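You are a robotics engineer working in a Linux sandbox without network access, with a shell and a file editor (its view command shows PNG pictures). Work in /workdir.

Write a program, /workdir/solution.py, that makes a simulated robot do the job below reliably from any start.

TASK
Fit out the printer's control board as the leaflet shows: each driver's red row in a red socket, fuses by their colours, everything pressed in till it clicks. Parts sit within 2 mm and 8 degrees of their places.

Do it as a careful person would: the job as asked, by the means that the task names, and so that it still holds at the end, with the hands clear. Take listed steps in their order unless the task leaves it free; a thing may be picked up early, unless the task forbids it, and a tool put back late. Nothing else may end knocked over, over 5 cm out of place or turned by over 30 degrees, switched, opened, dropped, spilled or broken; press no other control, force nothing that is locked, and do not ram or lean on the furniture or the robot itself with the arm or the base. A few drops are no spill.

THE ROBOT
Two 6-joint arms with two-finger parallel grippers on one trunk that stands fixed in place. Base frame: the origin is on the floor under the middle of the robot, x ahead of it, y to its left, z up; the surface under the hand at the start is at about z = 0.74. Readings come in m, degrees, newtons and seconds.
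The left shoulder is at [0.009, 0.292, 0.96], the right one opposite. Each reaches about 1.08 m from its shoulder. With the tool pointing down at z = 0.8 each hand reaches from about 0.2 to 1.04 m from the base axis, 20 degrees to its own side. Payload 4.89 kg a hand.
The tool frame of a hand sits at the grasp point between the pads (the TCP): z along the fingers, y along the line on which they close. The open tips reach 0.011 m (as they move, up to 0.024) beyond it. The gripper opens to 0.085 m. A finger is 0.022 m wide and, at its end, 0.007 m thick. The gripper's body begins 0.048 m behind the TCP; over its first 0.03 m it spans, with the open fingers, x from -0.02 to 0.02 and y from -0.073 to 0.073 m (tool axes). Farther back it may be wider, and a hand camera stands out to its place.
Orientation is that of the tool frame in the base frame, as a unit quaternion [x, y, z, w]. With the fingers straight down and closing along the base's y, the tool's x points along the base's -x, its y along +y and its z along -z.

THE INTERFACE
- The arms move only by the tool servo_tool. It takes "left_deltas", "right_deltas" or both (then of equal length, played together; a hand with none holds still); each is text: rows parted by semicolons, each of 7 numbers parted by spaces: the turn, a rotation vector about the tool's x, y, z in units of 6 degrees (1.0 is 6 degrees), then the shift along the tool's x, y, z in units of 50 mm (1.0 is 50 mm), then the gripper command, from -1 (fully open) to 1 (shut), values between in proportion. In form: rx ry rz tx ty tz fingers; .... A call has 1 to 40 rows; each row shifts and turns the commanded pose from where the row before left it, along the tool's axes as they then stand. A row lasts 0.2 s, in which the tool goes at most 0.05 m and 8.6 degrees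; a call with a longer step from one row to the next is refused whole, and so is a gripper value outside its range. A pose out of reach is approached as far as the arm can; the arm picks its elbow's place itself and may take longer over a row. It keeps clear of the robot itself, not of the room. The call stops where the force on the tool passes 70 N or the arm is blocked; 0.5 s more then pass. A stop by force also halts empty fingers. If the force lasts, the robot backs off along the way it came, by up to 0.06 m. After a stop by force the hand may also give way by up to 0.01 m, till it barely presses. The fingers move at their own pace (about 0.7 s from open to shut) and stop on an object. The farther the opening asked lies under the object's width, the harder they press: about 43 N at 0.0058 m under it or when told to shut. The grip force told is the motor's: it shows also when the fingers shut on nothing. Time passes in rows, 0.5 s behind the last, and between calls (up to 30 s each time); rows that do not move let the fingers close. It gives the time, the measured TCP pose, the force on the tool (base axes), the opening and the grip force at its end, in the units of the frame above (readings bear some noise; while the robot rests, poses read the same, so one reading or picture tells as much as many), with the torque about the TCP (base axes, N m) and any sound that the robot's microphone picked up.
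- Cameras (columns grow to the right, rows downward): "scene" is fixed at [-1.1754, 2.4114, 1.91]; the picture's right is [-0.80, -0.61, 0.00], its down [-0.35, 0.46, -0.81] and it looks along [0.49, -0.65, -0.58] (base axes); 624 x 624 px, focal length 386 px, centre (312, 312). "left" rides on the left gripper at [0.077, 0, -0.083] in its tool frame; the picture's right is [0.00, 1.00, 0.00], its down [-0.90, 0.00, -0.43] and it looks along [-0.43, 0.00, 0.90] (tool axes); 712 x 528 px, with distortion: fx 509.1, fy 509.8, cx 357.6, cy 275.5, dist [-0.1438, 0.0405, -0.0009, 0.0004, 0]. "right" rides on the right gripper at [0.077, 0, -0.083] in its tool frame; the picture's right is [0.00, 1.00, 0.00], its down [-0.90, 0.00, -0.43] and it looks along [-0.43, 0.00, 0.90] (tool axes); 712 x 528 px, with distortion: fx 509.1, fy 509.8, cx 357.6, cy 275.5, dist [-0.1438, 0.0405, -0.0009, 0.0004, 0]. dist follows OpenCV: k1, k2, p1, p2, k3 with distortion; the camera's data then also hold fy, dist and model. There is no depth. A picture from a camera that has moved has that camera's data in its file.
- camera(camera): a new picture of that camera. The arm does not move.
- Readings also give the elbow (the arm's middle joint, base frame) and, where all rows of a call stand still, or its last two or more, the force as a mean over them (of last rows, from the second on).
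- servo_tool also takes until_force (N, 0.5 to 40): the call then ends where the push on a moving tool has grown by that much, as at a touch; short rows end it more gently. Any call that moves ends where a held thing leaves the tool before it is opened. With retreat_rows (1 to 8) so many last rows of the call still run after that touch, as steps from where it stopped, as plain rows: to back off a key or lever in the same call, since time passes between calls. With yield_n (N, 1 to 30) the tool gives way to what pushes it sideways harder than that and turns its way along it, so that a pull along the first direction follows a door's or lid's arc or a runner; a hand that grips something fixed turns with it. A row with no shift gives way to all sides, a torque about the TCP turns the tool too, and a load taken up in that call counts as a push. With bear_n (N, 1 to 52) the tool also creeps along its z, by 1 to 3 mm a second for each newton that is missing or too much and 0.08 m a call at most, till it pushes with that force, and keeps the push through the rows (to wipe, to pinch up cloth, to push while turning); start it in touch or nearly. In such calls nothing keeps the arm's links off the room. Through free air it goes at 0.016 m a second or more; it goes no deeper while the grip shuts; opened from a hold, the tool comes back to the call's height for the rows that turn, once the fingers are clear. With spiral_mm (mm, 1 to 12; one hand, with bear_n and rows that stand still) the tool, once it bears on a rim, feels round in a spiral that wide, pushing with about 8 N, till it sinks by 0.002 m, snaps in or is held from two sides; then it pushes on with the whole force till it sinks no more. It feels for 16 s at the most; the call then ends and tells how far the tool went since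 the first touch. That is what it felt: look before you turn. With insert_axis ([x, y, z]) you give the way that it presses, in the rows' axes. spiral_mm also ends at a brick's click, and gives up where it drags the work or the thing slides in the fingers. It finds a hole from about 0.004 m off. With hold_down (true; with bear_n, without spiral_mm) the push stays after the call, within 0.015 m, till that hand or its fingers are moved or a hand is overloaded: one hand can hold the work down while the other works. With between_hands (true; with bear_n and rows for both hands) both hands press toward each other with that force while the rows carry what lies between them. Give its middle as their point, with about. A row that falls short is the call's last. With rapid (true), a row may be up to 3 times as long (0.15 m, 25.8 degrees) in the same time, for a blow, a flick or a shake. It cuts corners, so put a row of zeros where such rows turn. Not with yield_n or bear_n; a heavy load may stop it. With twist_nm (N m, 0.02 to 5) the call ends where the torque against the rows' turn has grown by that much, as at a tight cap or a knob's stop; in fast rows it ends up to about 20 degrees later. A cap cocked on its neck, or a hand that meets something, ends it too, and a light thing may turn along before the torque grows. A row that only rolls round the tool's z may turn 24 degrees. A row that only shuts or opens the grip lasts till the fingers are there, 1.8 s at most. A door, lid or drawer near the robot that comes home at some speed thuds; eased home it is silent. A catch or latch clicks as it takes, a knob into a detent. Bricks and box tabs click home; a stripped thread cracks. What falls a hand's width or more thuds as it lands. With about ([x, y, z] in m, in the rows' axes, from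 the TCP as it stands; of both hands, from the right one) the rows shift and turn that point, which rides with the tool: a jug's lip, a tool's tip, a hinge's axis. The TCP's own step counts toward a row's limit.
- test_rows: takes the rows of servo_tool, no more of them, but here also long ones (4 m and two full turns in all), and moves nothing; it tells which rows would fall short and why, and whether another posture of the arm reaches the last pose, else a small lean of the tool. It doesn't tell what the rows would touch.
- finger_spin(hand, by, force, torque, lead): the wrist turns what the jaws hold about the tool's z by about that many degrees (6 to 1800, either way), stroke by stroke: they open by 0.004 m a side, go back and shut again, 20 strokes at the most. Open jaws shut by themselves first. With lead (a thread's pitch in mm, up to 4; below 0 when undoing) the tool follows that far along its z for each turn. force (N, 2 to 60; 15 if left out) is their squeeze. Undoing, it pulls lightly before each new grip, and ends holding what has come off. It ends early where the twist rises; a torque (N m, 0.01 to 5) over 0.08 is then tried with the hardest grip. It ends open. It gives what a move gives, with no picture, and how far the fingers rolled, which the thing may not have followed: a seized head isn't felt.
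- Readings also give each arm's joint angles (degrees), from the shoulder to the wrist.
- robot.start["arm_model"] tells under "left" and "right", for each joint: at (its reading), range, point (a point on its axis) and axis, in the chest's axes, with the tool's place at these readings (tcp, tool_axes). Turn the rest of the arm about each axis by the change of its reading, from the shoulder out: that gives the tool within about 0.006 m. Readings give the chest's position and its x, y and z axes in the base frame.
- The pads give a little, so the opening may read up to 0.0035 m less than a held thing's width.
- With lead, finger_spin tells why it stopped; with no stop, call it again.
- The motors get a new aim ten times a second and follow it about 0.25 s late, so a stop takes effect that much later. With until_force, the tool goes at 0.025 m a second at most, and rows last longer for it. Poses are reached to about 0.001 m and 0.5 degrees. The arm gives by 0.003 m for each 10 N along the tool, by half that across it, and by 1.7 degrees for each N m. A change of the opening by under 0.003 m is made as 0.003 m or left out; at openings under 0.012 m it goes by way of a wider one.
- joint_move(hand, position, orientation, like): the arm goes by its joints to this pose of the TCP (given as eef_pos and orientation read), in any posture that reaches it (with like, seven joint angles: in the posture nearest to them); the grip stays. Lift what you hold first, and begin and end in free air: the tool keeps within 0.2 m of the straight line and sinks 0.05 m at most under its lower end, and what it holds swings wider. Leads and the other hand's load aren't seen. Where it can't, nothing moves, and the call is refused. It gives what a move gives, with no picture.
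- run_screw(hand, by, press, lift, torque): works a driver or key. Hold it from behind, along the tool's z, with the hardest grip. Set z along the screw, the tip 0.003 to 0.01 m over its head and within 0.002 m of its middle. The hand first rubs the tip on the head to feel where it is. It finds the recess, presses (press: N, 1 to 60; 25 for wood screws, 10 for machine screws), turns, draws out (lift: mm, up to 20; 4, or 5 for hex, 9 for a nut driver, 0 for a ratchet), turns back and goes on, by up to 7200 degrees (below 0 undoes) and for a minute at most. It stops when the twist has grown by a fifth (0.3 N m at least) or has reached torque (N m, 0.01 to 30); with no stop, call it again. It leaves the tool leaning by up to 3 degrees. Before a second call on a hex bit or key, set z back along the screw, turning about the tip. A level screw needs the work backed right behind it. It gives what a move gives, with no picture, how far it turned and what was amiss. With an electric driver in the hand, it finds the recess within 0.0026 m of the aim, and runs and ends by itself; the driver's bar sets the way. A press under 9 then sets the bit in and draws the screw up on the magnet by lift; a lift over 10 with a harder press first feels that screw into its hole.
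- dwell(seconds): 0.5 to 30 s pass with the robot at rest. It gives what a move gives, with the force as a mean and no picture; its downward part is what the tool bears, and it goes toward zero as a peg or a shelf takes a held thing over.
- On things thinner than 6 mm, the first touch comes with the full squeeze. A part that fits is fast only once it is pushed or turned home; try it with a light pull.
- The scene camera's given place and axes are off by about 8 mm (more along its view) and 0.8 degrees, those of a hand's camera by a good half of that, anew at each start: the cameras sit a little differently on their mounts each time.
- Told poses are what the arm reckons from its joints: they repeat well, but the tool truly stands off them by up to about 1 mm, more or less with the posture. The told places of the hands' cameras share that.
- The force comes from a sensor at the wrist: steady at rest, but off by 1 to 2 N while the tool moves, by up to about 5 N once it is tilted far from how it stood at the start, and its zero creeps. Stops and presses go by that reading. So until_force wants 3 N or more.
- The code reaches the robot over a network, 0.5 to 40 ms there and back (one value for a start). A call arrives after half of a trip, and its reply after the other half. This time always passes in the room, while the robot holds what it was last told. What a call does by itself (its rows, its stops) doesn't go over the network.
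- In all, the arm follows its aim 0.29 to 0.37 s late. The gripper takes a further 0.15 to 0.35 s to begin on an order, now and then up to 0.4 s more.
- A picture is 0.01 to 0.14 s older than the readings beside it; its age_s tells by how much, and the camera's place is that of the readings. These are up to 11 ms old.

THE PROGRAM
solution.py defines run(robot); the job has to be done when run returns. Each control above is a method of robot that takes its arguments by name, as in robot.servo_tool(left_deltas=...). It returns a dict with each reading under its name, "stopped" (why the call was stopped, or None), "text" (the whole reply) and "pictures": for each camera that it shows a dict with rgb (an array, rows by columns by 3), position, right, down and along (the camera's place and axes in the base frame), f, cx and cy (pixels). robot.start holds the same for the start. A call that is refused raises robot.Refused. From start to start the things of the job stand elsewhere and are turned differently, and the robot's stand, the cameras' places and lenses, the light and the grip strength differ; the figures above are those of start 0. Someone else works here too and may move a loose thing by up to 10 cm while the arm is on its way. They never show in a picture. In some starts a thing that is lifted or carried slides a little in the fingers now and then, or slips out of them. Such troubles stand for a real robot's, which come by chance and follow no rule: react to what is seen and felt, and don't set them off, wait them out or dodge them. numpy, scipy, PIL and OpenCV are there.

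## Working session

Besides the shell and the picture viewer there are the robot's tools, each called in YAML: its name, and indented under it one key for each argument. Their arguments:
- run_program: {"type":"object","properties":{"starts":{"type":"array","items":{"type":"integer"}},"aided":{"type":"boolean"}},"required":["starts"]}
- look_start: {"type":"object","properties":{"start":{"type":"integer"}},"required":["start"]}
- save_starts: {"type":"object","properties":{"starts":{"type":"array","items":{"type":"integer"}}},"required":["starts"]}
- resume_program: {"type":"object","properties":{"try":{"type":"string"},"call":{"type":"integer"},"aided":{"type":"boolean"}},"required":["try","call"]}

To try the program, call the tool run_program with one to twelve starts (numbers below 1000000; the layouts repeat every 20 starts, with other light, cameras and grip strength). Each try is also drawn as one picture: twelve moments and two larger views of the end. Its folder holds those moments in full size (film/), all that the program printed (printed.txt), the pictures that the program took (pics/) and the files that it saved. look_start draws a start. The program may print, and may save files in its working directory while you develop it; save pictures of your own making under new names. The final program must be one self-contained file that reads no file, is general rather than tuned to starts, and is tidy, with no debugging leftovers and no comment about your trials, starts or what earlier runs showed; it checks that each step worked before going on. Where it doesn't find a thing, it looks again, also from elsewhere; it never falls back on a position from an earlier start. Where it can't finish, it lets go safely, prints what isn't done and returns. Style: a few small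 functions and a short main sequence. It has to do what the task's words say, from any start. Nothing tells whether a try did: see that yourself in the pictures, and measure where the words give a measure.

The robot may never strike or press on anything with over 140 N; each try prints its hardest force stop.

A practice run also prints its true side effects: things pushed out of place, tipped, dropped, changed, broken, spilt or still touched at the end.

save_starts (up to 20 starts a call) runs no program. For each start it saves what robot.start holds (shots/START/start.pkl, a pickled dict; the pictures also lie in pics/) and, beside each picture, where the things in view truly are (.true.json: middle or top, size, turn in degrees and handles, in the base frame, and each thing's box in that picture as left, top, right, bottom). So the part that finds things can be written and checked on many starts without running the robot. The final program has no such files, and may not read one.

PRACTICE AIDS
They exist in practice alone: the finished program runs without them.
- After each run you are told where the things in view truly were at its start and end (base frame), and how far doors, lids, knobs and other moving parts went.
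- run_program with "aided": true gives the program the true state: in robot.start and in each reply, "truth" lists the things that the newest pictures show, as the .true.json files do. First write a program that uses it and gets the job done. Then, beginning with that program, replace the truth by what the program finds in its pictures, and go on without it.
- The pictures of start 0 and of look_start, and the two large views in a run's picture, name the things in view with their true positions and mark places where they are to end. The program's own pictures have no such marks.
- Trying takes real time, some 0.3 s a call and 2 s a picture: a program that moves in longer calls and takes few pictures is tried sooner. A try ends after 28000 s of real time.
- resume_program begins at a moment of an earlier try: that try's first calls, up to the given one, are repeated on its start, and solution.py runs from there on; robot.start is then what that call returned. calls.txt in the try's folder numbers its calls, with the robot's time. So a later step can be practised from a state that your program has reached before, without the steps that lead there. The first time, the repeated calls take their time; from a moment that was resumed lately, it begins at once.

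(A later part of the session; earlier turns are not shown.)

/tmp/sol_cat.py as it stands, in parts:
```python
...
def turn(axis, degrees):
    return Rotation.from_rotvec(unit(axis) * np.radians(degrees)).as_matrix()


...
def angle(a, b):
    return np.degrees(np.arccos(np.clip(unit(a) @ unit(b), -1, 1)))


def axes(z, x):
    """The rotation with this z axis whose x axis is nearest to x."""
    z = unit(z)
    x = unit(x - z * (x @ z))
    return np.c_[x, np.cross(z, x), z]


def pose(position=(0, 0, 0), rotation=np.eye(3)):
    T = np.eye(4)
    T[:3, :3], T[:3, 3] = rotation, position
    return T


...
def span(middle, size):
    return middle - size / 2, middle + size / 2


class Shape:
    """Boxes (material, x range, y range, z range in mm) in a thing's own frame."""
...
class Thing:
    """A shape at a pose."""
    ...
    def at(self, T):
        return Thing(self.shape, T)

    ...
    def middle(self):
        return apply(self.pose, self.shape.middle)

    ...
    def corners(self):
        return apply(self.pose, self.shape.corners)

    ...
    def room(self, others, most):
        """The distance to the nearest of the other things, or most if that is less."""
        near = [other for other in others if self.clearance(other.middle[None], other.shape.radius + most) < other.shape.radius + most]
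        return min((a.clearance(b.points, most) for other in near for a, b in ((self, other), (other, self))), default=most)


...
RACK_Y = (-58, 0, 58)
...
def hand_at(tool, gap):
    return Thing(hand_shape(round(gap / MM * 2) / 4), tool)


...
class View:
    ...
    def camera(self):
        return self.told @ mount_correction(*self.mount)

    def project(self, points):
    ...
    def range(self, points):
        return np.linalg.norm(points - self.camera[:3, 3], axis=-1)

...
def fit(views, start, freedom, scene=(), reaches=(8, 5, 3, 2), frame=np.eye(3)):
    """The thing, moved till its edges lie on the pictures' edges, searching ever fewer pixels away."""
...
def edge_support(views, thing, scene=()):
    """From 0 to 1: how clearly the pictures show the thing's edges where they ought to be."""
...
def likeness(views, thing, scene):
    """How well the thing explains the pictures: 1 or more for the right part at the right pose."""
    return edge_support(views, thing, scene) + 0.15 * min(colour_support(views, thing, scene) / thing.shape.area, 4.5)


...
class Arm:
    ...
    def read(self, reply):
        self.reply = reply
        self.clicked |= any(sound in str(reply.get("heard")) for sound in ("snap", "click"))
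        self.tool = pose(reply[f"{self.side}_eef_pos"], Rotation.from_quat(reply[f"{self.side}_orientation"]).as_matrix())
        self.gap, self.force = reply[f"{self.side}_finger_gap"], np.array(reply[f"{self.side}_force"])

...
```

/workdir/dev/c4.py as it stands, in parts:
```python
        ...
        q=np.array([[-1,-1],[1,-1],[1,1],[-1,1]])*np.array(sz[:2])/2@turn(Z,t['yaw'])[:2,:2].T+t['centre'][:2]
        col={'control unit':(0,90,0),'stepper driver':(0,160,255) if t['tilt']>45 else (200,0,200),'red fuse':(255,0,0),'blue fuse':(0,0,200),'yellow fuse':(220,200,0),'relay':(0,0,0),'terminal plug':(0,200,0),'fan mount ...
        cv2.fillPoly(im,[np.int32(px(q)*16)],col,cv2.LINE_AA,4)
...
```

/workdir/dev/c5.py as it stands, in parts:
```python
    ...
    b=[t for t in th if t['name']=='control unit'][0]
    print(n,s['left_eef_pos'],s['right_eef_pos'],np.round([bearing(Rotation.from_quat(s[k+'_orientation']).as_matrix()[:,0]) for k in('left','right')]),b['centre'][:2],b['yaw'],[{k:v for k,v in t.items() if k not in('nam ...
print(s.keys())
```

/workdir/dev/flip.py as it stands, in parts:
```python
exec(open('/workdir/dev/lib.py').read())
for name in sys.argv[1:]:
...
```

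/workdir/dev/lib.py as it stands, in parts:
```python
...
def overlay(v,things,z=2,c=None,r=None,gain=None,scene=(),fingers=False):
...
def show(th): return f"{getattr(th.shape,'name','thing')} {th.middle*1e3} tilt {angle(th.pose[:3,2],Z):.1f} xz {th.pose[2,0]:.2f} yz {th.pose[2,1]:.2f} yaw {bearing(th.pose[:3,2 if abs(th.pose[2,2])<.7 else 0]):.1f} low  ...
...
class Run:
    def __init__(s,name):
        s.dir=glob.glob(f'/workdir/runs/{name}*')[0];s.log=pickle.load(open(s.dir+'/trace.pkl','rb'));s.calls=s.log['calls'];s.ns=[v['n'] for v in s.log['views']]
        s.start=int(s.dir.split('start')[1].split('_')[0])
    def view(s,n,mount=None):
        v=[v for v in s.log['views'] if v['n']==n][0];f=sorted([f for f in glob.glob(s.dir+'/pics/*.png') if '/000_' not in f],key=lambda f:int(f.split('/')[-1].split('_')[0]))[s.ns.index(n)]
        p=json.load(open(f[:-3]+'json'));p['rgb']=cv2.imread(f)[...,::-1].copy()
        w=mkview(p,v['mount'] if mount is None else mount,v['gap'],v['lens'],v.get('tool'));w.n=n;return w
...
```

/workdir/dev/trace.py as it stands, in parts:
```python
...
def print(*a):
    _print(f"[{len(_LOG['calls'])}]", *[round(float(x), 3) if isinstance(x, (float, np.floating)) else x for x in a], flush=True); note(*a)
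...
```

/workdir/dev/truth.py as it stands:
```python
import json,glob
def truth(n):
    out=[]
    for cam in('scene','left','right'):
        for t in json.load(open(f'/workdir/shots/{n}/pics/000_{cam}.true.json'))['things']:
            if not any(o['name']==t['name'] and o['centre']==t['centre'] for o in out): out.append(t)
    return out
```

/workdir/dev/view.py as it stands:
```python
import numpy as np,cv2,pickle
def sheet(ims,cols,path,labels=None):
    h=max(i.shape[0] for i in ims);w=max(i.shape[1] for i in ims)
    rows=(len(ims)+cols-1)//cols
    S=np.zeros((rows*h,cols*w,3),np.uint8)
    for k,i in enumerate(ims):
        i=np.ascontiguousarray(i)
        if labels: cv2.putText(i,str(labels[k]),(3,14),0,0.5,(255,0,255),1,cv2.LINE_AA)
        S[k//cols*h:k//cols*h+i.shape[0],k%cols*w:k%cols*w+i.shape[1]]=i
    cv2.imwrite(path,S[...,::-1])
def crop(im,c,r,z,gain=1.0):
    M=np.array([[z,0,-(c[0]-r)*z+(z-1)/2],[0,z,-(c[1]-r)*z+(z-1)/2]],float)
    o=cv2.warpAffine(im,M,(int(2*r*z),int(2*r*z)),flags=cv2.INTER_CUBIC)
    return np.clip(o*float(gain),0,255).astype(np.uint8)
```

View /workdir/v/a.png

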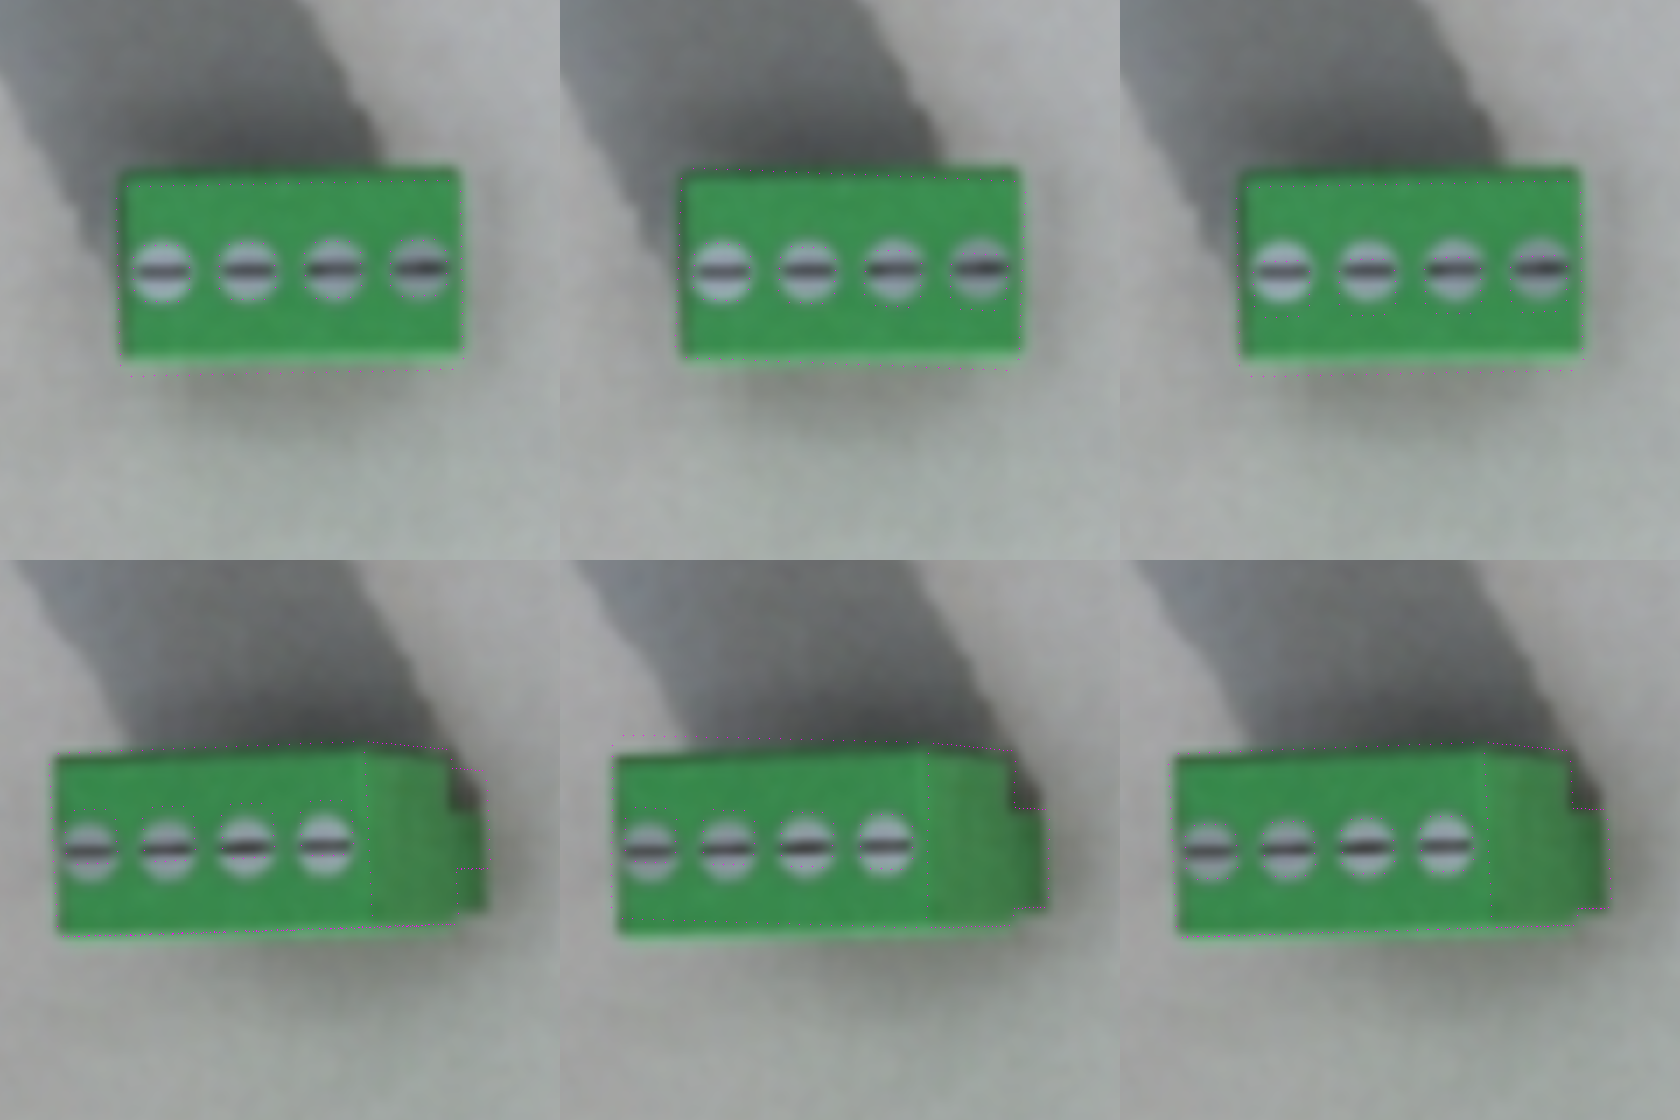

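```bash
cd /workdir; ls runs | tr '\n' ' '; cat > dev/fliptest.py <<'E'
exec(open('/workdir/dev/lib.py').read())
import os
flip=lambda t:t.at(t.pose@pose(rotation=turn(Z,180)))
for d in sorted(sum([glob.glob('/workdir/runs/'+p) for p in sys.argv[1:]],[])):
    R=Run(os.path.basename(d)); out=[]; hand=[]; last=-99
    for n,tag,things,more in R.log['notes']:
        if tag=='inspect' and things and things[0][0]=='plug':
            t=R.things('inspect',n)[0]
            if angle(t.pose[:3,2],Z)>10: continue
            k=R.ns.index(n); views=[R.view(m) for m in R.ns[k-1:k+1]]
            F=(0.3,0.3,15,4,4,1.5)
            both=[fit(views,g,F,(),(3,2)) for g in (t,flip(t))]
            a=[likeness(views,g,()) for g in both]
            b=[np.mean([likeness([v],fit([v],g,(0.01,0.01,0.5,0.7,0.7,0.01),(),(3,2)),()) for v in views]) for g in both]
            out.append(f'{a[0]-a[1]:.2f}/{b[0]-b[1]:.2f}')
        if tag=='sight' and things[0][0] in('plug',):
            first=n-last>12; last=n
            if not first: continue
            v=R.view(n); held,b,gr=R.things('sight',n)
            line=axes(gr.middle-v.camera[:3,3],v.tool[:3,0])
            f=fit([v],flip(held),(0.2,0.2,0.3,0.5,0.3,0.1),[b],frame=line)
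            hand.append(f'{likeness([v],held,[b]):.2f}:{likeness([v],held,[b])-likeness([v],f,[b]):.2f}')
    print(os.path.basename(d),'table',*out,' hand',*hand,flush=True)
E
python3 dev/fliptest.py '031*' '029*' '028*' '026*'
```

```text
002_start0 003_start0 004_start18 005_start5 006_start18 007_start0 008_start0 009_start0 009_start5 010_start0 010_start5 011_start0 012_start0 013_start0 014_start0 015_start0 016_start0 017_start0 018_start0 019_start2 019_start7 020_start2 020_start5 020_start7 020_start9 021_start5 022_start21 022_start23 022_start24 022_start26 022_start28 022_start30 022_start31 022_start32 022_start33 022_start34 023_start35 023_start36 023_start37 023_start38 023_start39 024_start11 024_start13 024_start14 024_start17 024_start3 024_start8 025_start1 025_start10 025_start12 025_start15 025_start4 025_start6 026_start0 026_start11 026_start7 026_start9 027_start9 028_start16 028_start2 028_start21 028_start25 028_start32 028_start34 029_start24 029_start26 029_start28 029_start32 029_start33 029_start35 030_start26 031_start10 031_start17 031_start18 031_start19 031_start26 031_start3 026_start0 table 0.08/0.22 0.06/0.09  hand 0.78:0.12 1.00:0.42
026_start11 table 0.15/0.22 0.19/0.21 0.07/0.13  hand 0.67:0.03 0.79:0.09
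026_start7 table 0.01/0.25 0.04/0.21  hand 0.80:0.16 0.88:0.17
026_start9 table 0.23/0.24 0.20/0.20 0.25/0.24  hand 0.71:0.08 0.92:0.39
028_start16 table 0.23/0.22 0.21/0.19  hand 0.51:0.02 0.73:0.13
028_start2 table 0.03/0.21 0.06/0.20  hand 0.67:0.16 0.71:0.03
028_start21 table 0.18/0.22 0.13/0.20  hand 0.59:0.03 0.91:0.35
028_start25 table 0.03/0.21 0.06/0.20  hand 0.67:0.16 0.71:0.03
028_start32 table 0.09/0.14 0.18/0.16  hand 0.62:0.05 0.57:0.05 0.30:0.08 0.71:0.13
028_start34 table 0.20/0.22 0.23/0.22  hand 0.87:0.17 0.95:0.14
029_start24 table 0.11/0.19 0.02/0.21 0.13/0.20  hand 0.75:0.13 0.92:0.19
029_start26 table  hand
029_start28 table 0.14/0.18 0.04/0.22  hand 0.84:0.18 0.95:0.15
029_start32 table 0.08/0.17 0.16/0.16  hand 0.65:0.10 0.58:-0.03
029_start33 table 0.22/0.22 0.23/0.20  hand 0.82:0.37 0.98:0.22
029_start35 table 0.22/0.22 0.16/0.19  hand 0.64:0.06 0.55:0.11 0.73:0.03 0.62:0.06
031_start10 table 0.18/0.23 0.22/0.21  hand 0.66:0.05 0.74:-0.04
031_start17 table 0.01/-0.24 0.16/0.25  hand 0.61:-0.17 0.61:0.27 0.77:0.24 0.88:0.22
031_start18 table 0.18/0.20 0.20/0.22  hand 0.70:0.06 1.01:0.17
031_start19 table 0.23/0.23 0.25/0.26  hand 0.70:-0.04 0.80:-0.06
031_start26 table 0.24/0.24 0.23/0.23  hand 0.87:0.40 0.79:0.27
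031_start3 table 0.06/0.17 0.14/0.20  hand 0.80:0.13 1.00:0.18
```

```bash
cd /workdir; cat dev/sub.py; grep -n "" runs/031_start26/notes.txt | sed -n '/^[0-9]*:\[4[3-9][0-9]\]/p;/^[0-9]*:\[[56][0-9][0-9]\]/p;/^[0-9]*:\[70[0-9]\]/p' | grep -v "steer\|hint\|\] part\|fingers \[\|board \[\|refit" | cut -d: -f2- | cut -c1-200 | head -60; cat > /tmp/a.py <<'E'
exec(open('/workdir/dev/lib.py').read())
R=Run('031_start26')
ims=[]
for n,tag,things,more in R.log['notes']:
    if tag=='inspect' and 430<n<710 and things:
        t=R.things('inspect',n)[0]; k=R.ns.index(n)
        tr=[x for x in R.calls[n-1][2]['truth'] if 'red fuse' in x['name']]; print(n,tr)
        v=R.view(R.ns[k-1]); ims.append(overlay(v,[t],2,np.round(v.project(t.middle)).astype(int),100))
ims+=[0*ims[0]]*8
cv2.imwrite('/workdir/v/a.png',np.vstack([np.hstack(ims[i:i+4]) for i in (0,4)])[...,::-1])
E
python3 /tmp/a.py
```

```text
def sub(f,a,b):
    f='/workdir/src/'+f; s=open(f).read(); assert s.count(a)==1,(f,a,s.count(a)); open(f,'w').write(s.replace(a,b))
def swap(f,start,end,new):
    """replace from the line starting with `start` up to (not including) `end`"""
    f='/workdir/src/'+f; s=open(f).read(); assert s.count(start)==1,(f,start,s.count(start)); a=s.index(start); b=s.index(end,a+1) if end else len(s)
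    open(f,'w').write(s[:a]+new+s[b:])
[440] confirm 0.938 [-0.11  0.17 -0.58]
[440] == checkpoint red fuse
[448] raw 1.061 red fuse [ 867.43 -286.55  743.36] tilt 87.9 xz -1.00 yz -0.00 yaw -31.7 low 0.8
[448] inspect 1.061 red fuse [ 867.43 -286.55  742.51] tilt 87.9 xz -1.00 yz -0.00 yaw -31.7 low 0.0 [-0.56  0.62 -0.07]
[448] plan 39.494 22.574 0.0 0.0 red fuse [663.8  -16.14 743.51] tilt 87.9 xz -1.00 yz -0.00 yaw -31.7 low 1.0
[450] lower [ 0.07  0.61 11.77] [0.3 0.2 1.6] stopped in row 22 (right hand): the force on the tool changed by as much as was 
[450] red fuse: the fingers met something above it
[478] rack thing [ 801.88 -321.4   745.  ] tilt 0.0 xz 0.00 yz -0.00 yaw 90.3 low -1.0 [0.46 0.11 0.14 0.09] [11.83 10.5   9.61  9.31  9.07]
[489] == checkpoint red fuse
[497] raw 1.063 red fuse [ 867.41 -286.28  743.46] tilt 87.9 xz -1.00 yz -0.00 yaw -32.2 low 0.9
[497] inspect 1.063 red fuse [ 867.41 -286.28  742.52] tilt 87.9 xz -1.00 yz -0.00 yaw -32.2 low 0.0 [-1.03  1.12 -0.05]
[497] plan 38.965 22.556 0.0 0.0 red fuse [668.97 -16.39 743.52] tilt 87.9 xz -1.00 yz -0.00 yaw -32.2 low 1.0
[500] lower [ 0.41 -0.05 12.17] [ 1.  -0.3  2.2] stopped in row 22 (right hand): the force on the tool changed by as much as was 
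[500] red fuse: the fingers met something above it
[528] rack thing [ 801.59 -320.62  745.  ] tilt 0.0 xz 0.00 yz 0.00 yaw 90.2 low -1.0 [0.45 0.12 0.12 0.15] [12.65 10.59  9.59  9.35  9.17]
[537] == checkpoint red fuse
[545] raw 1.041 red fuse [ 867.41 -286.17  743.82] tilt 87.9 xz -1.00 yz -0.00 yaw -32.0 low 1.3
[545] inspect 1.041 red fuse [ 867.41 -286.17  742.51] tilt 87.9 xz -1.00 yz -0.00 yaw -32.0 low 0.0 [0.51 0.03 0.16]
[545] plan 45.137 22.561 0.0 0.0 red fuse [667.92 -16.86 743.51] tilt 87.9 xz -1.00 yz -0.00 yaw -32.0 low 1.0
[547] lower [ 0.41 -0.16 11.98] [-0.4 -0.2  1.5] stopped in row 23 (right hand): the force on the tool changed by as much as was 
[547] red fuse: the fingers met something above it
[575] rack thing [ 802.1  -318.39  745.  ] tilt 0.0 xz -0.00 yz -0.00 yaw 90.4 low -1.0 [0.44 0.14 0.12 0.09] [11.46 10.12  9.23  8.86  8.6 ]
[585] == checkpoint red fuse
[593] raw 1.07 red fuse [ 867.42 -286.44  743.74] tilt 87.9 xz -1.00 yz -0.00 yaw -32.2 low 1.2
[593] inspect 1.07 red fuse [ 867.42 -286.44  742.52] tilt 87.9 xz -1.00 yz -0.00 yaw -32.2 low 0.0 [ 0.7   0.67 -0.02]
[593] red fuse: there is no way to take hold of it
[626] rack thing [ 802.07 -321.09  745.  ] tilt 0.0 xz -0.00 yz -0.00 yaw 90.0 low -1.0 [0.52 0.14 0.11 0.1 ] [11.95 10.69  9.75  9.39  9.33]
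[635] == checkpoint red fuse
[643] raw 1.049 red fuse [ 867.29 -286.26  743.02] tilt 88.0 xz -1.00 yz -0.00 yaw -32.0 low 0.5
[643] inspect 1.049 red fuse [ 867.29 -286.26  742.51] tilt 88.0 xz -1.00 yz -0.00 yaw -32.0 low 0.0 [ 0.07  0.36 -0.03]
[643] plan 44.006 22.563 0.0 0.0 red fuse [667.84 -16.31 743.51] tilt 88.0 xz -1.00 yz -0.00 yaw -32.0 low 1.0
[646] lower [-0.18 -0.48 11.97] [0.3 0.  1.5] stopped in row 22 (right hand): the force on the tool changed by as much as was 
[646] red fuse: the fingers met something above it
[674] rack thing [ 801.46 -320.26  745.  ] tilt 0.0 xz 0.00 yz -0.00 yaw 89.5 low -1.0 [0.47 0.13 0.12 0.14 0.13] [12.5  10.48  9.51  9.39  9.26]
[683] == checkpoint red fuse
[691] raw 1.062 red fuse [ 867.4  -286.2   743.76] tilt 87.9 xz -1.00 yz -0.00 yaw -32.3 low 1.3
[691] inspect 1.062 red fuse [ 867.4  -286.2   742.51] tilt 87.9 xz -1.00 yz -0.00 yaw -32.3 low 0.0 [-0.11 -0.18  0.11]
[691] plan 49.517 22.549 0.0 0.0 red fuse [667.86 -16.61 743.51] tilt 87.9 xz -1.00 yz -0.00 yaw -32.3 low 1.0
[693] lower [-0.27  1.06  4.17] [-0.2 -0.2  1.3] stopped in row 30 (right hand): the force on the tool changed by as much as was 
[695] closed 22.4 22.549 [ 0.5 -0.3  2.4] [0.13 0.96 1.27] 38.2
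[698] lower [1.15 1.41 1.9 ] [0.  0.  1.8] stopped in row 11 (right hand): the force on the tool changed by as much as was 
[701] == checkpoint red fuse
[707] raw 1.178 red fuse [668.33 -14.57 742.96] tilt 88.0 xz -1.00 yz 0.00 yaw -36.3 low 0.5
[707] inspect 1.178 red fuse [668.33 -14.57 742.51] tilt 88.0 xz -1.00 yz 0.00 yaw -36.3 low 0.0 [ 0.47  2.04 -1.  ]
[707] plan 11.624 19.0 0.032 0.0 red fuse [667.86 -16.61 742.5 ] tilt 88.0 xz -1.00 yz 0.00 yaw -179.9 low 0.0
[709] lower [0.53 1.6  1.41] [0.2 0.1 4.1] None
448 [{'name': 'red fuse', 'centre': [0.867, -0.287, 0.744], 'size': [0.006, 0.019, 0.019], 'yaw': 134.0, 'tilt': 77, 'foot_top_z': [0.738, 0.749]}]
497 [{'name': 'red fuse', 'centre': [0.867, -0.287, 0.744], 'size': [0.006, 0.019, 0.019], 'yaw': 133.0, 'tilt': 77, 'foot_top_z': [0.738, 0.749]}]
545 [{'name': 'red fuse', 'centre': [0.867, -0.287, 0.744], 'size': [0.006, 0.019, 0.019], 'yaw': 134.0, 'tilt': 77, 'foot_top_z': [0.738, 0.749]}]
593 [{'name': 'red fuse', 'centre': [0.867, -0.287, 0.743], 'size': [0.006, 0.019, 0.019], 'yaw': 134.0, 'tilt': 76, 'foot_top_z': [0.738, 0.749]}]
643 [{'name': 'red fuse', 'centre': [0.867, -0.287, 0.743], 'size': [0.006, 0.019, 0.019], 'yaw': 134.0, 'tilt': 76, 'foot_top_z': [0.738, 0.749]}]
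691 [{'name': 'red fuse', 'centre': [0.867, -0.287, 0.743], 'size': [0.006, 0.019, 0.019], 'yaw': 135.0, 'tilt': 76, 'foot_top_z': [0.738, 0.749]}]
707 [{'name': 'red fuse', 'centre': [0.669, -0.015, 0.742], 'size': [0.006, 0.019, 0.019], 'yaw': 144.0, 'tilt': 88, 'foot_top_z': [0.739, 0.746]}]
```

View /workdir/v/a.png

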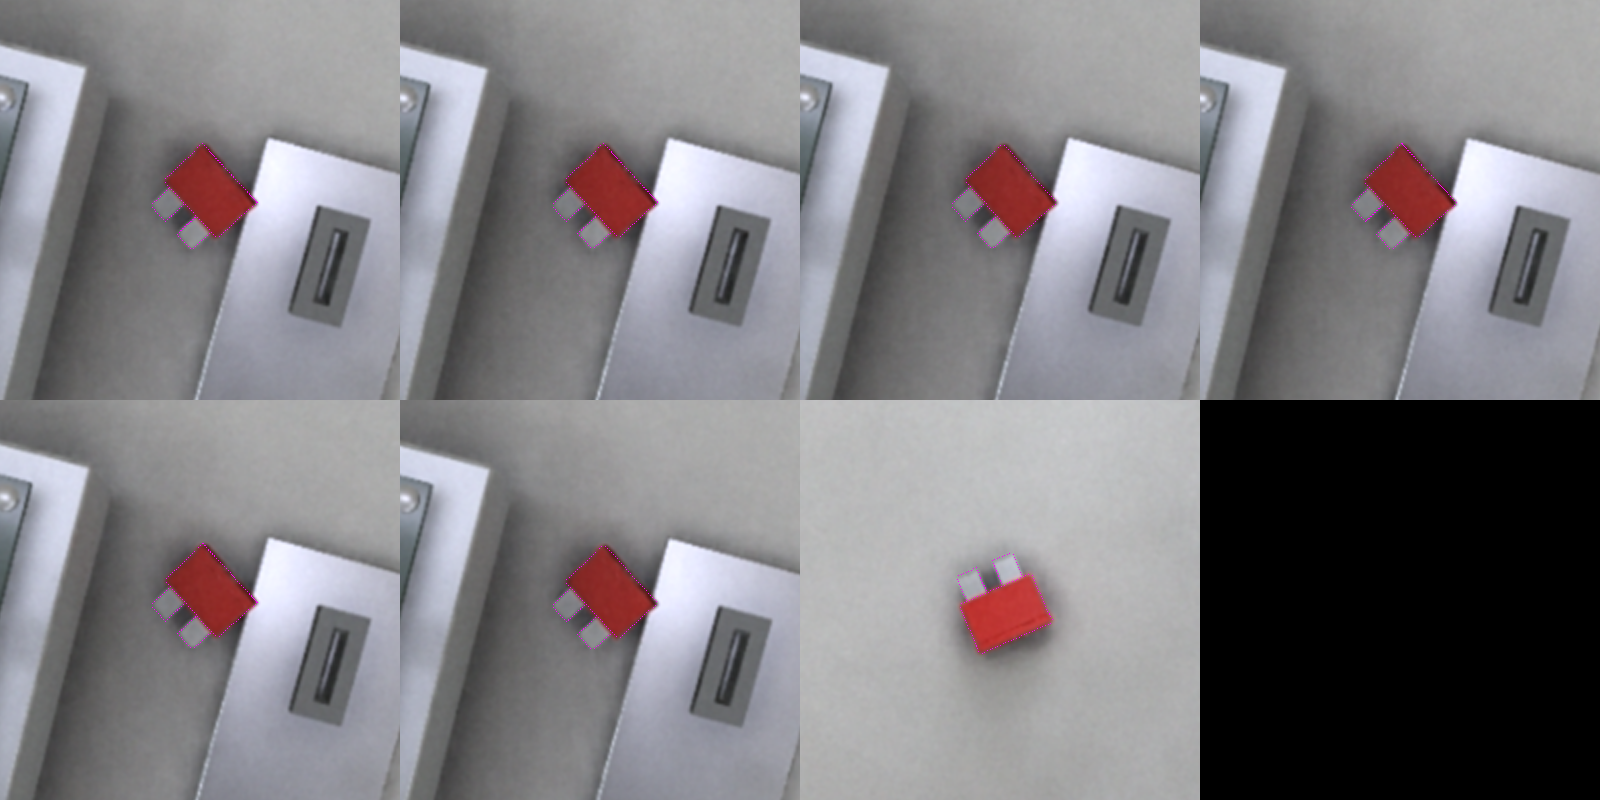

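```bash
cd /workdir; cat > /tmp/a.py <<'E'
exec(open('/workdir/dev/lib.py').read())
R=Run('031_start26')
ims=[]
for n,m in ((448,450),(497,500),(545,547),(643,646),(691,693)):
    t=R.things('inspect',n)[0]; k=R.ns.index(n); v=R.view(R.ns[k-1])
    r=R.calls[m-1][2]; T=pose(r['right_eef_pos'],Rotation.from_quat(r['right_orientation']).as_matrix()); gap=r['right_finger_gap']
    h=hand_at(T,gap); tips=Thing(Shape(h.shape.boxes[0:8:4]),T)
    rack=[x for x in R.things('scene',n) if len(x.shape.boxes)==4 and x.shape.size[1]>0.16][0]
    c=np.round(v.project(t.middle)).astype(int); im=overlay(v,[rack],3,c,90)
    for box in tips.corners.reshape(2,8,3):
        low=box[np.argsort(box[:,2])[:4]]
        cv2.polylines(im,[cv2.convexHull(np.int32((v.project(low)-(c-90))*3))],True,(0,255,0),1)
    board=R.things('watch',n)[0]
    print(m,gap,tips.corners[:,2].min(),h.room([rack],0.02),h.room([board],0.02),r['right_force'],r['right_wrist_torque'])
    ims.append(im)
ims+=[0*ims[0]]*8
cv2.imwrite('/workdir/v/a.png',np.vstack([np.hstack(ims[i:i+3]) for i in (0,3)])[...,::-1])
E
python3 /tmp/a.py
```

```text
450 0.03 0.7502177933807747 0.0019115141911052224 0.009808058418067046 [0.3, 0.2, 1.6] [-0.04, 0.05, -0.03]
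500 0.03 0.7505897739121099 0.0013455185417326253 0.010099908994349384 [1.0, -0.3, 2.2] [0.0, 0.15, -0.02]
547 0.03 0.7504724480442079 0.0006890011722458277 0.01027544346928595 [-0.4, -0.2, 1.5] [0.0, -0.03, -0.01]
646 0.03 0.7504142271658839 0.0008215995016351606 0.010009422134394886 [0.3, 0.0, 1.5] [-0.04, 0.08, -0.02]
693 0.03 0.742603210962647 0.0022300067418596125 0.005338534447239457 [-0.2, -0.2, 1.3] [0.0, 0.0, 0.0]
```

View /workdir/v/a.png

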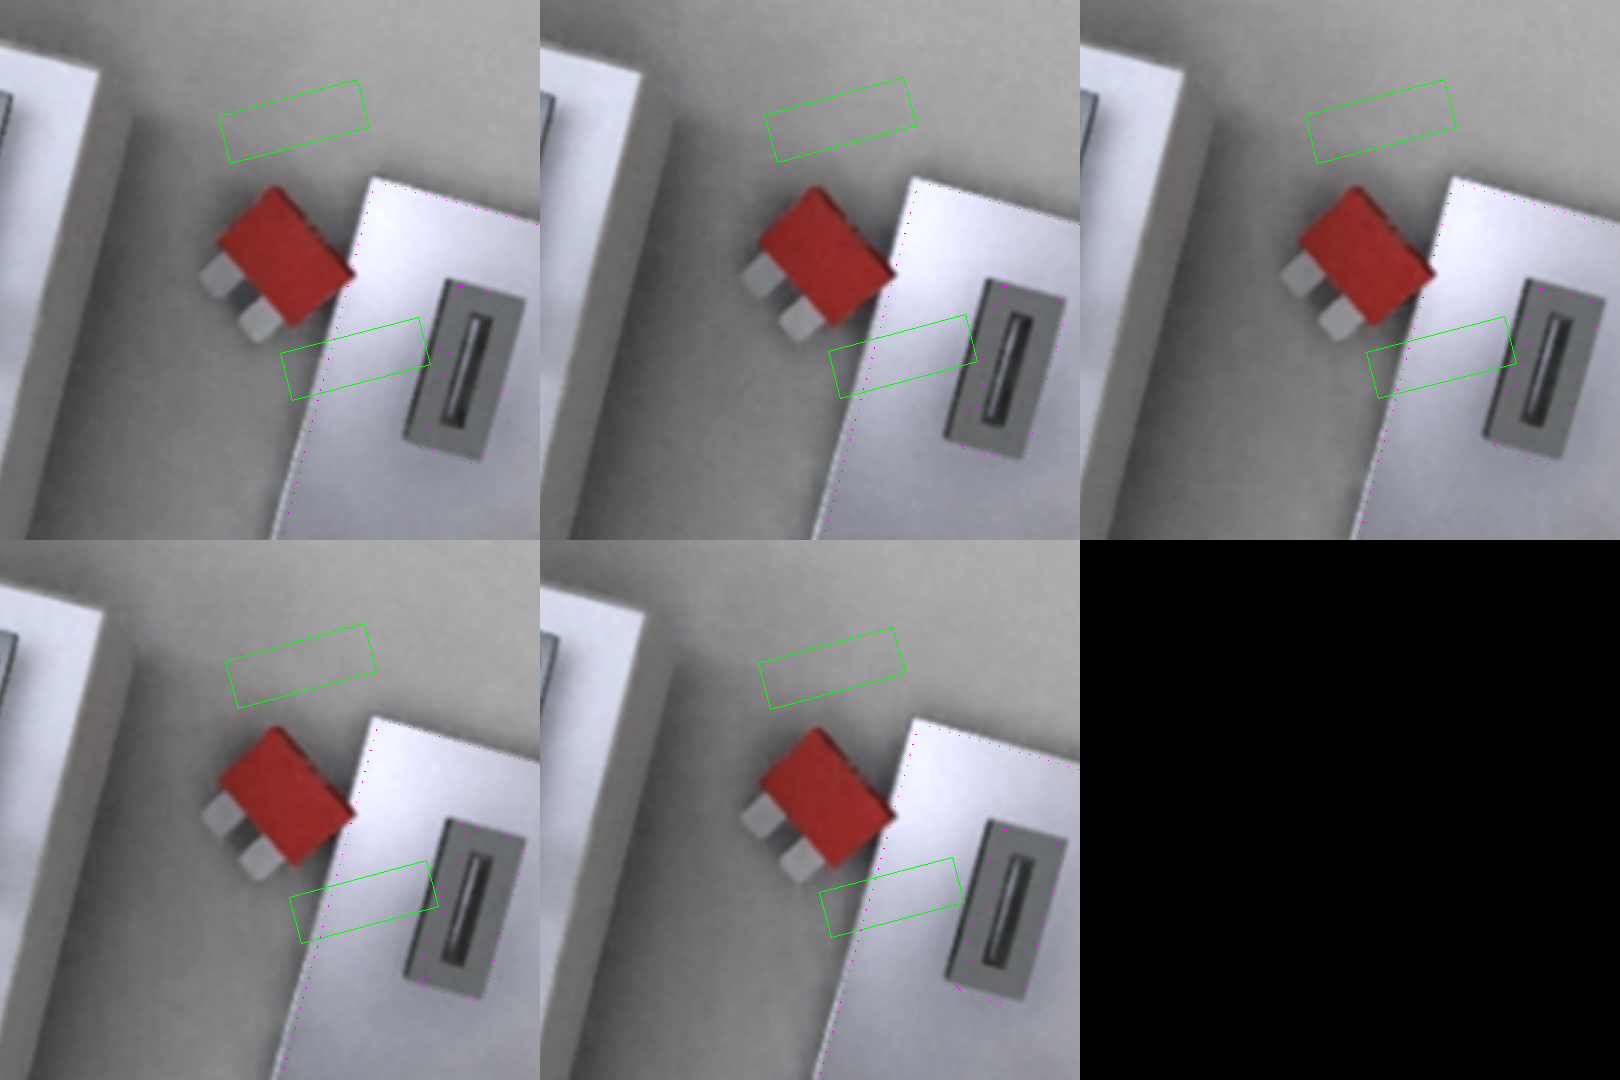

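```bash
cd /workdir; cat > /tmp/a.py <<'E'
exec(open('/workdir/dev/lib.py').read())
R=Run('031_start26')
ns=[]
for n,tag,things,more in R.log['notes']:
    if tag=='inspect' and things and 'fuse' in things[0][0] and R.things('inspect',n)[0].middle[1]<-0.25:
        k=R.ns.index(n); ns.append(R.ns[k-1:k+1])
print(ns)
pairs=[[R.view(n) for n in p] for p in (ns[0],ns[-2],ns[-1])]
rack=[x for x in R.things('scene',448) if len(x.shape.boxes)==4 and x.shape.size[1]>0.16][0]; board=R.things('watch',448)[0]
def mk(p):
    pw,pl,pt,hw,hl,hh,sp=p
    return Shape([("steel", span(0,pw), span(0,pl), (-1,pt))] + [("grey", span(0,hw), span(y,hl), (pt,hh)) for y in (-sp,0,sp)])
def score(p,ret=False):
    ts=[fit(vs,Thing(mk(p),rack.pose),(0.01,0.01,2,3,3,0.01),[board],(8,5,3,2)) for vs in pairs]
    if ret: return ts
    return np.mean([edge_support(vs,t,[board]) for vs,t in zip(pairs,ts)])
p=np.array([43.6,167.6,2.5,12,25,11,58]); best=score(p); print(best,score([43.6,167.6,0,9.5,26,11,58]))
for st in (1,0.5):
  for i in range(7):
    for s in (st,-st):
        while True:
            q=p.copy(); q[i]+=s; sc=score(q)
            if sc>best: best,p=sc,q
            else: break
  print(best,p)
ts=score(p,True)
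for t in ts: print(show(t))
cv2.imwrite('/workdir/v/a.png',np.vstack([np.hstack([overlay(v,[t],1.2,scene=[board]) for v in vs]) for vs,t in list(zip(pairs,ts))[::2]])[...,::-1])
E
python3 /tmp/a.py
```

```text
[[445, 448], [494, 497], [542, 545], [590, 593], [640, 643], [688, 691], [767, 770], [831, 834]]
0.6419684813529708 0.48142814891611074
0.6817644528106305 [ 43.6 167.6   2.5  12.   26.   11.   58. ]
0.692789705323504 [ 43.1 167.6   2.5  12.   26.   11.   58. ]
thing [ 802.062 -319.414  745.001] tilt 0.0 xz 0.00 yz -0.00 yaw 89.9 low -1.0
thing [ 802.463 -319.261  744.999] tilt 0.0 xz 0.00 yz -0.00 yaw 89.8 low -1.0
thing [ 802.404 -319.871  745.001] tilt 0.0 xz 0.00 yz 0.00 yaw 90.1 low -1.0
```

```bash
cd /workdir; cat > /tmp/a.py <<'E'
exec(open('/workdir/dev/lib.py').read())
import os
TRUE=Shape([("steel", span(0,43.5), span(0,167.6), (-1,2.5))] + [("grey", span(0,12), span(y,26), (0,11)) for y in RACK_Y])
FLAT=Shape([("steel", span(0,43.5), span(0,167.6), (-1,0))] + [("grey", span(0,12), span(y,26), (0,11)) for y in RACK_Y])
for d in sorted(glob.glob('/workdir/runs/031*')):
    R=Run(os.path.basename(d))
    for n,tag,things,more in R.log['notes']:
        if tag!='scene': continue
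        S=R.things('scene',n); k=R.ns.index(n); views=[R.view(m) for m in R.ns[k-5:k+1]]
        rack=[x for x in S if len(x.shape.boxes)==4 and x.shape.size[1]>0.16]
        if not rack: print('none'); continue
        rack=rack[0]; scene=[x for x in S if x is not rack]
        tr=[np.array(x['centre']) for c in R.calls[n-20:n] for x in c[2].get('truth',[]) if 'rack' in x['name']][-1]
        out=[rack]+[fit(views,Thing(s,rack.pose),(0.01,0.01,2,2,2,0.01),scene,(4,3,2)) for s in (FLAT,TRUE)]
        print(d[-7:],n,*[f'{(t.middle-tr)[:2]*1e3} {edge_support(views,t,scene):.2f}' for t in out])
E
python3 /tmp/a.py | sed 's/  */ /g'
```

```text
start10 44 [-0.053 -0.212] 0.50 [ 0.048 -0.132] 0.50 [0.089 1.059] 0.53
start10 517 [-0.028 2.074] 0.52 [0.044 1.975] 0.56 [0.011 0.684] 0.53
start10 750 [ 0.074 -1.623] 0.46 [ 0.013 -1.331] 0.44 [0.189 1.062] 0.61
start17 48 [2.206 1.665] 0.25 [0.027 0.591] 0.40 [-0.139 0.07 ] 0.38
start17 336 [1.045 2.797] 0.36 [1.037 2.586] 0.38 [0.843 1.994] 0.35
start17 813 [ 0.116 -1.913] 0.39 [-0.265 -0.138] 0.47 [-0.173 -0.392] 0.49
start17 885 [-0.247 1.582] 0.34 [-0.218 0.538] 0.46 [0.085 0.39 ] 0.46
start18 42 [ 0.505 -1.082] 0.43 [ 0.453 -0.719] 0.42 [0.298 0.074] 0.58
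start18 356 [ 0.674 -3.174] 0.45 [ 0.767 -3.197] 0.40 [ 0.457 -1.087] 0.47
start18 568 [ 0.693 -1.509] 0.50 [0.203 0.507] 0.57 [ 0.349 -0.024] 0.64
start19 41 [-0.671 -3.219] 0.44 [-0.682 -2.887] 0.36 [-0.316 -1.158] 0.50
start26 47 [-0.157 -1.57 ] 0.45 [ 0.151 -1.077] 0.46 [0.105 0.299] 0.61
start26 303 [-0.006 -1.775] 0.45 [0.052 0.026] 0.45 [0.087 0.175] 0.66
start26 478 [-0.123 -1.403] 0.46 [-0.013 0.015] 0.42 [-0.024 0.033] 0.60
start26 528 [-0.407 -0.621] 0.45 [-0.311 0.908] 0.63 [-0.285 0.867] 0.70
start26 575 [0.1 1.609] 0.44 [-0.043 -0.453] 0.55 [-0.063 0.067] 0.67
start26 626 [ 0.074 -1.089] 0.52 [ 0.08 -0.273] 0.51 [0.114 0.215] 0.63
start26 674 [-0.539 -0.256] 0.47 [-0.547 0.69 ] 0.59 [-0.389 0.518] 0.66
start26 989 [-0.435 -1.495] 0.50 [-0.438 -1.388] 0.53 [-0.37 0.293] 0.62
_start3 43 [ 0.358 -2.746] 0.48 [ 0.425 -2.276] 0.48 [ 0.509 -1.421] 0.49
_start3 406 [ 0.437 -1.364] 0.42 [ 0.257 -0.002] 0.48 [-0.127 -0.162] 0.48
```

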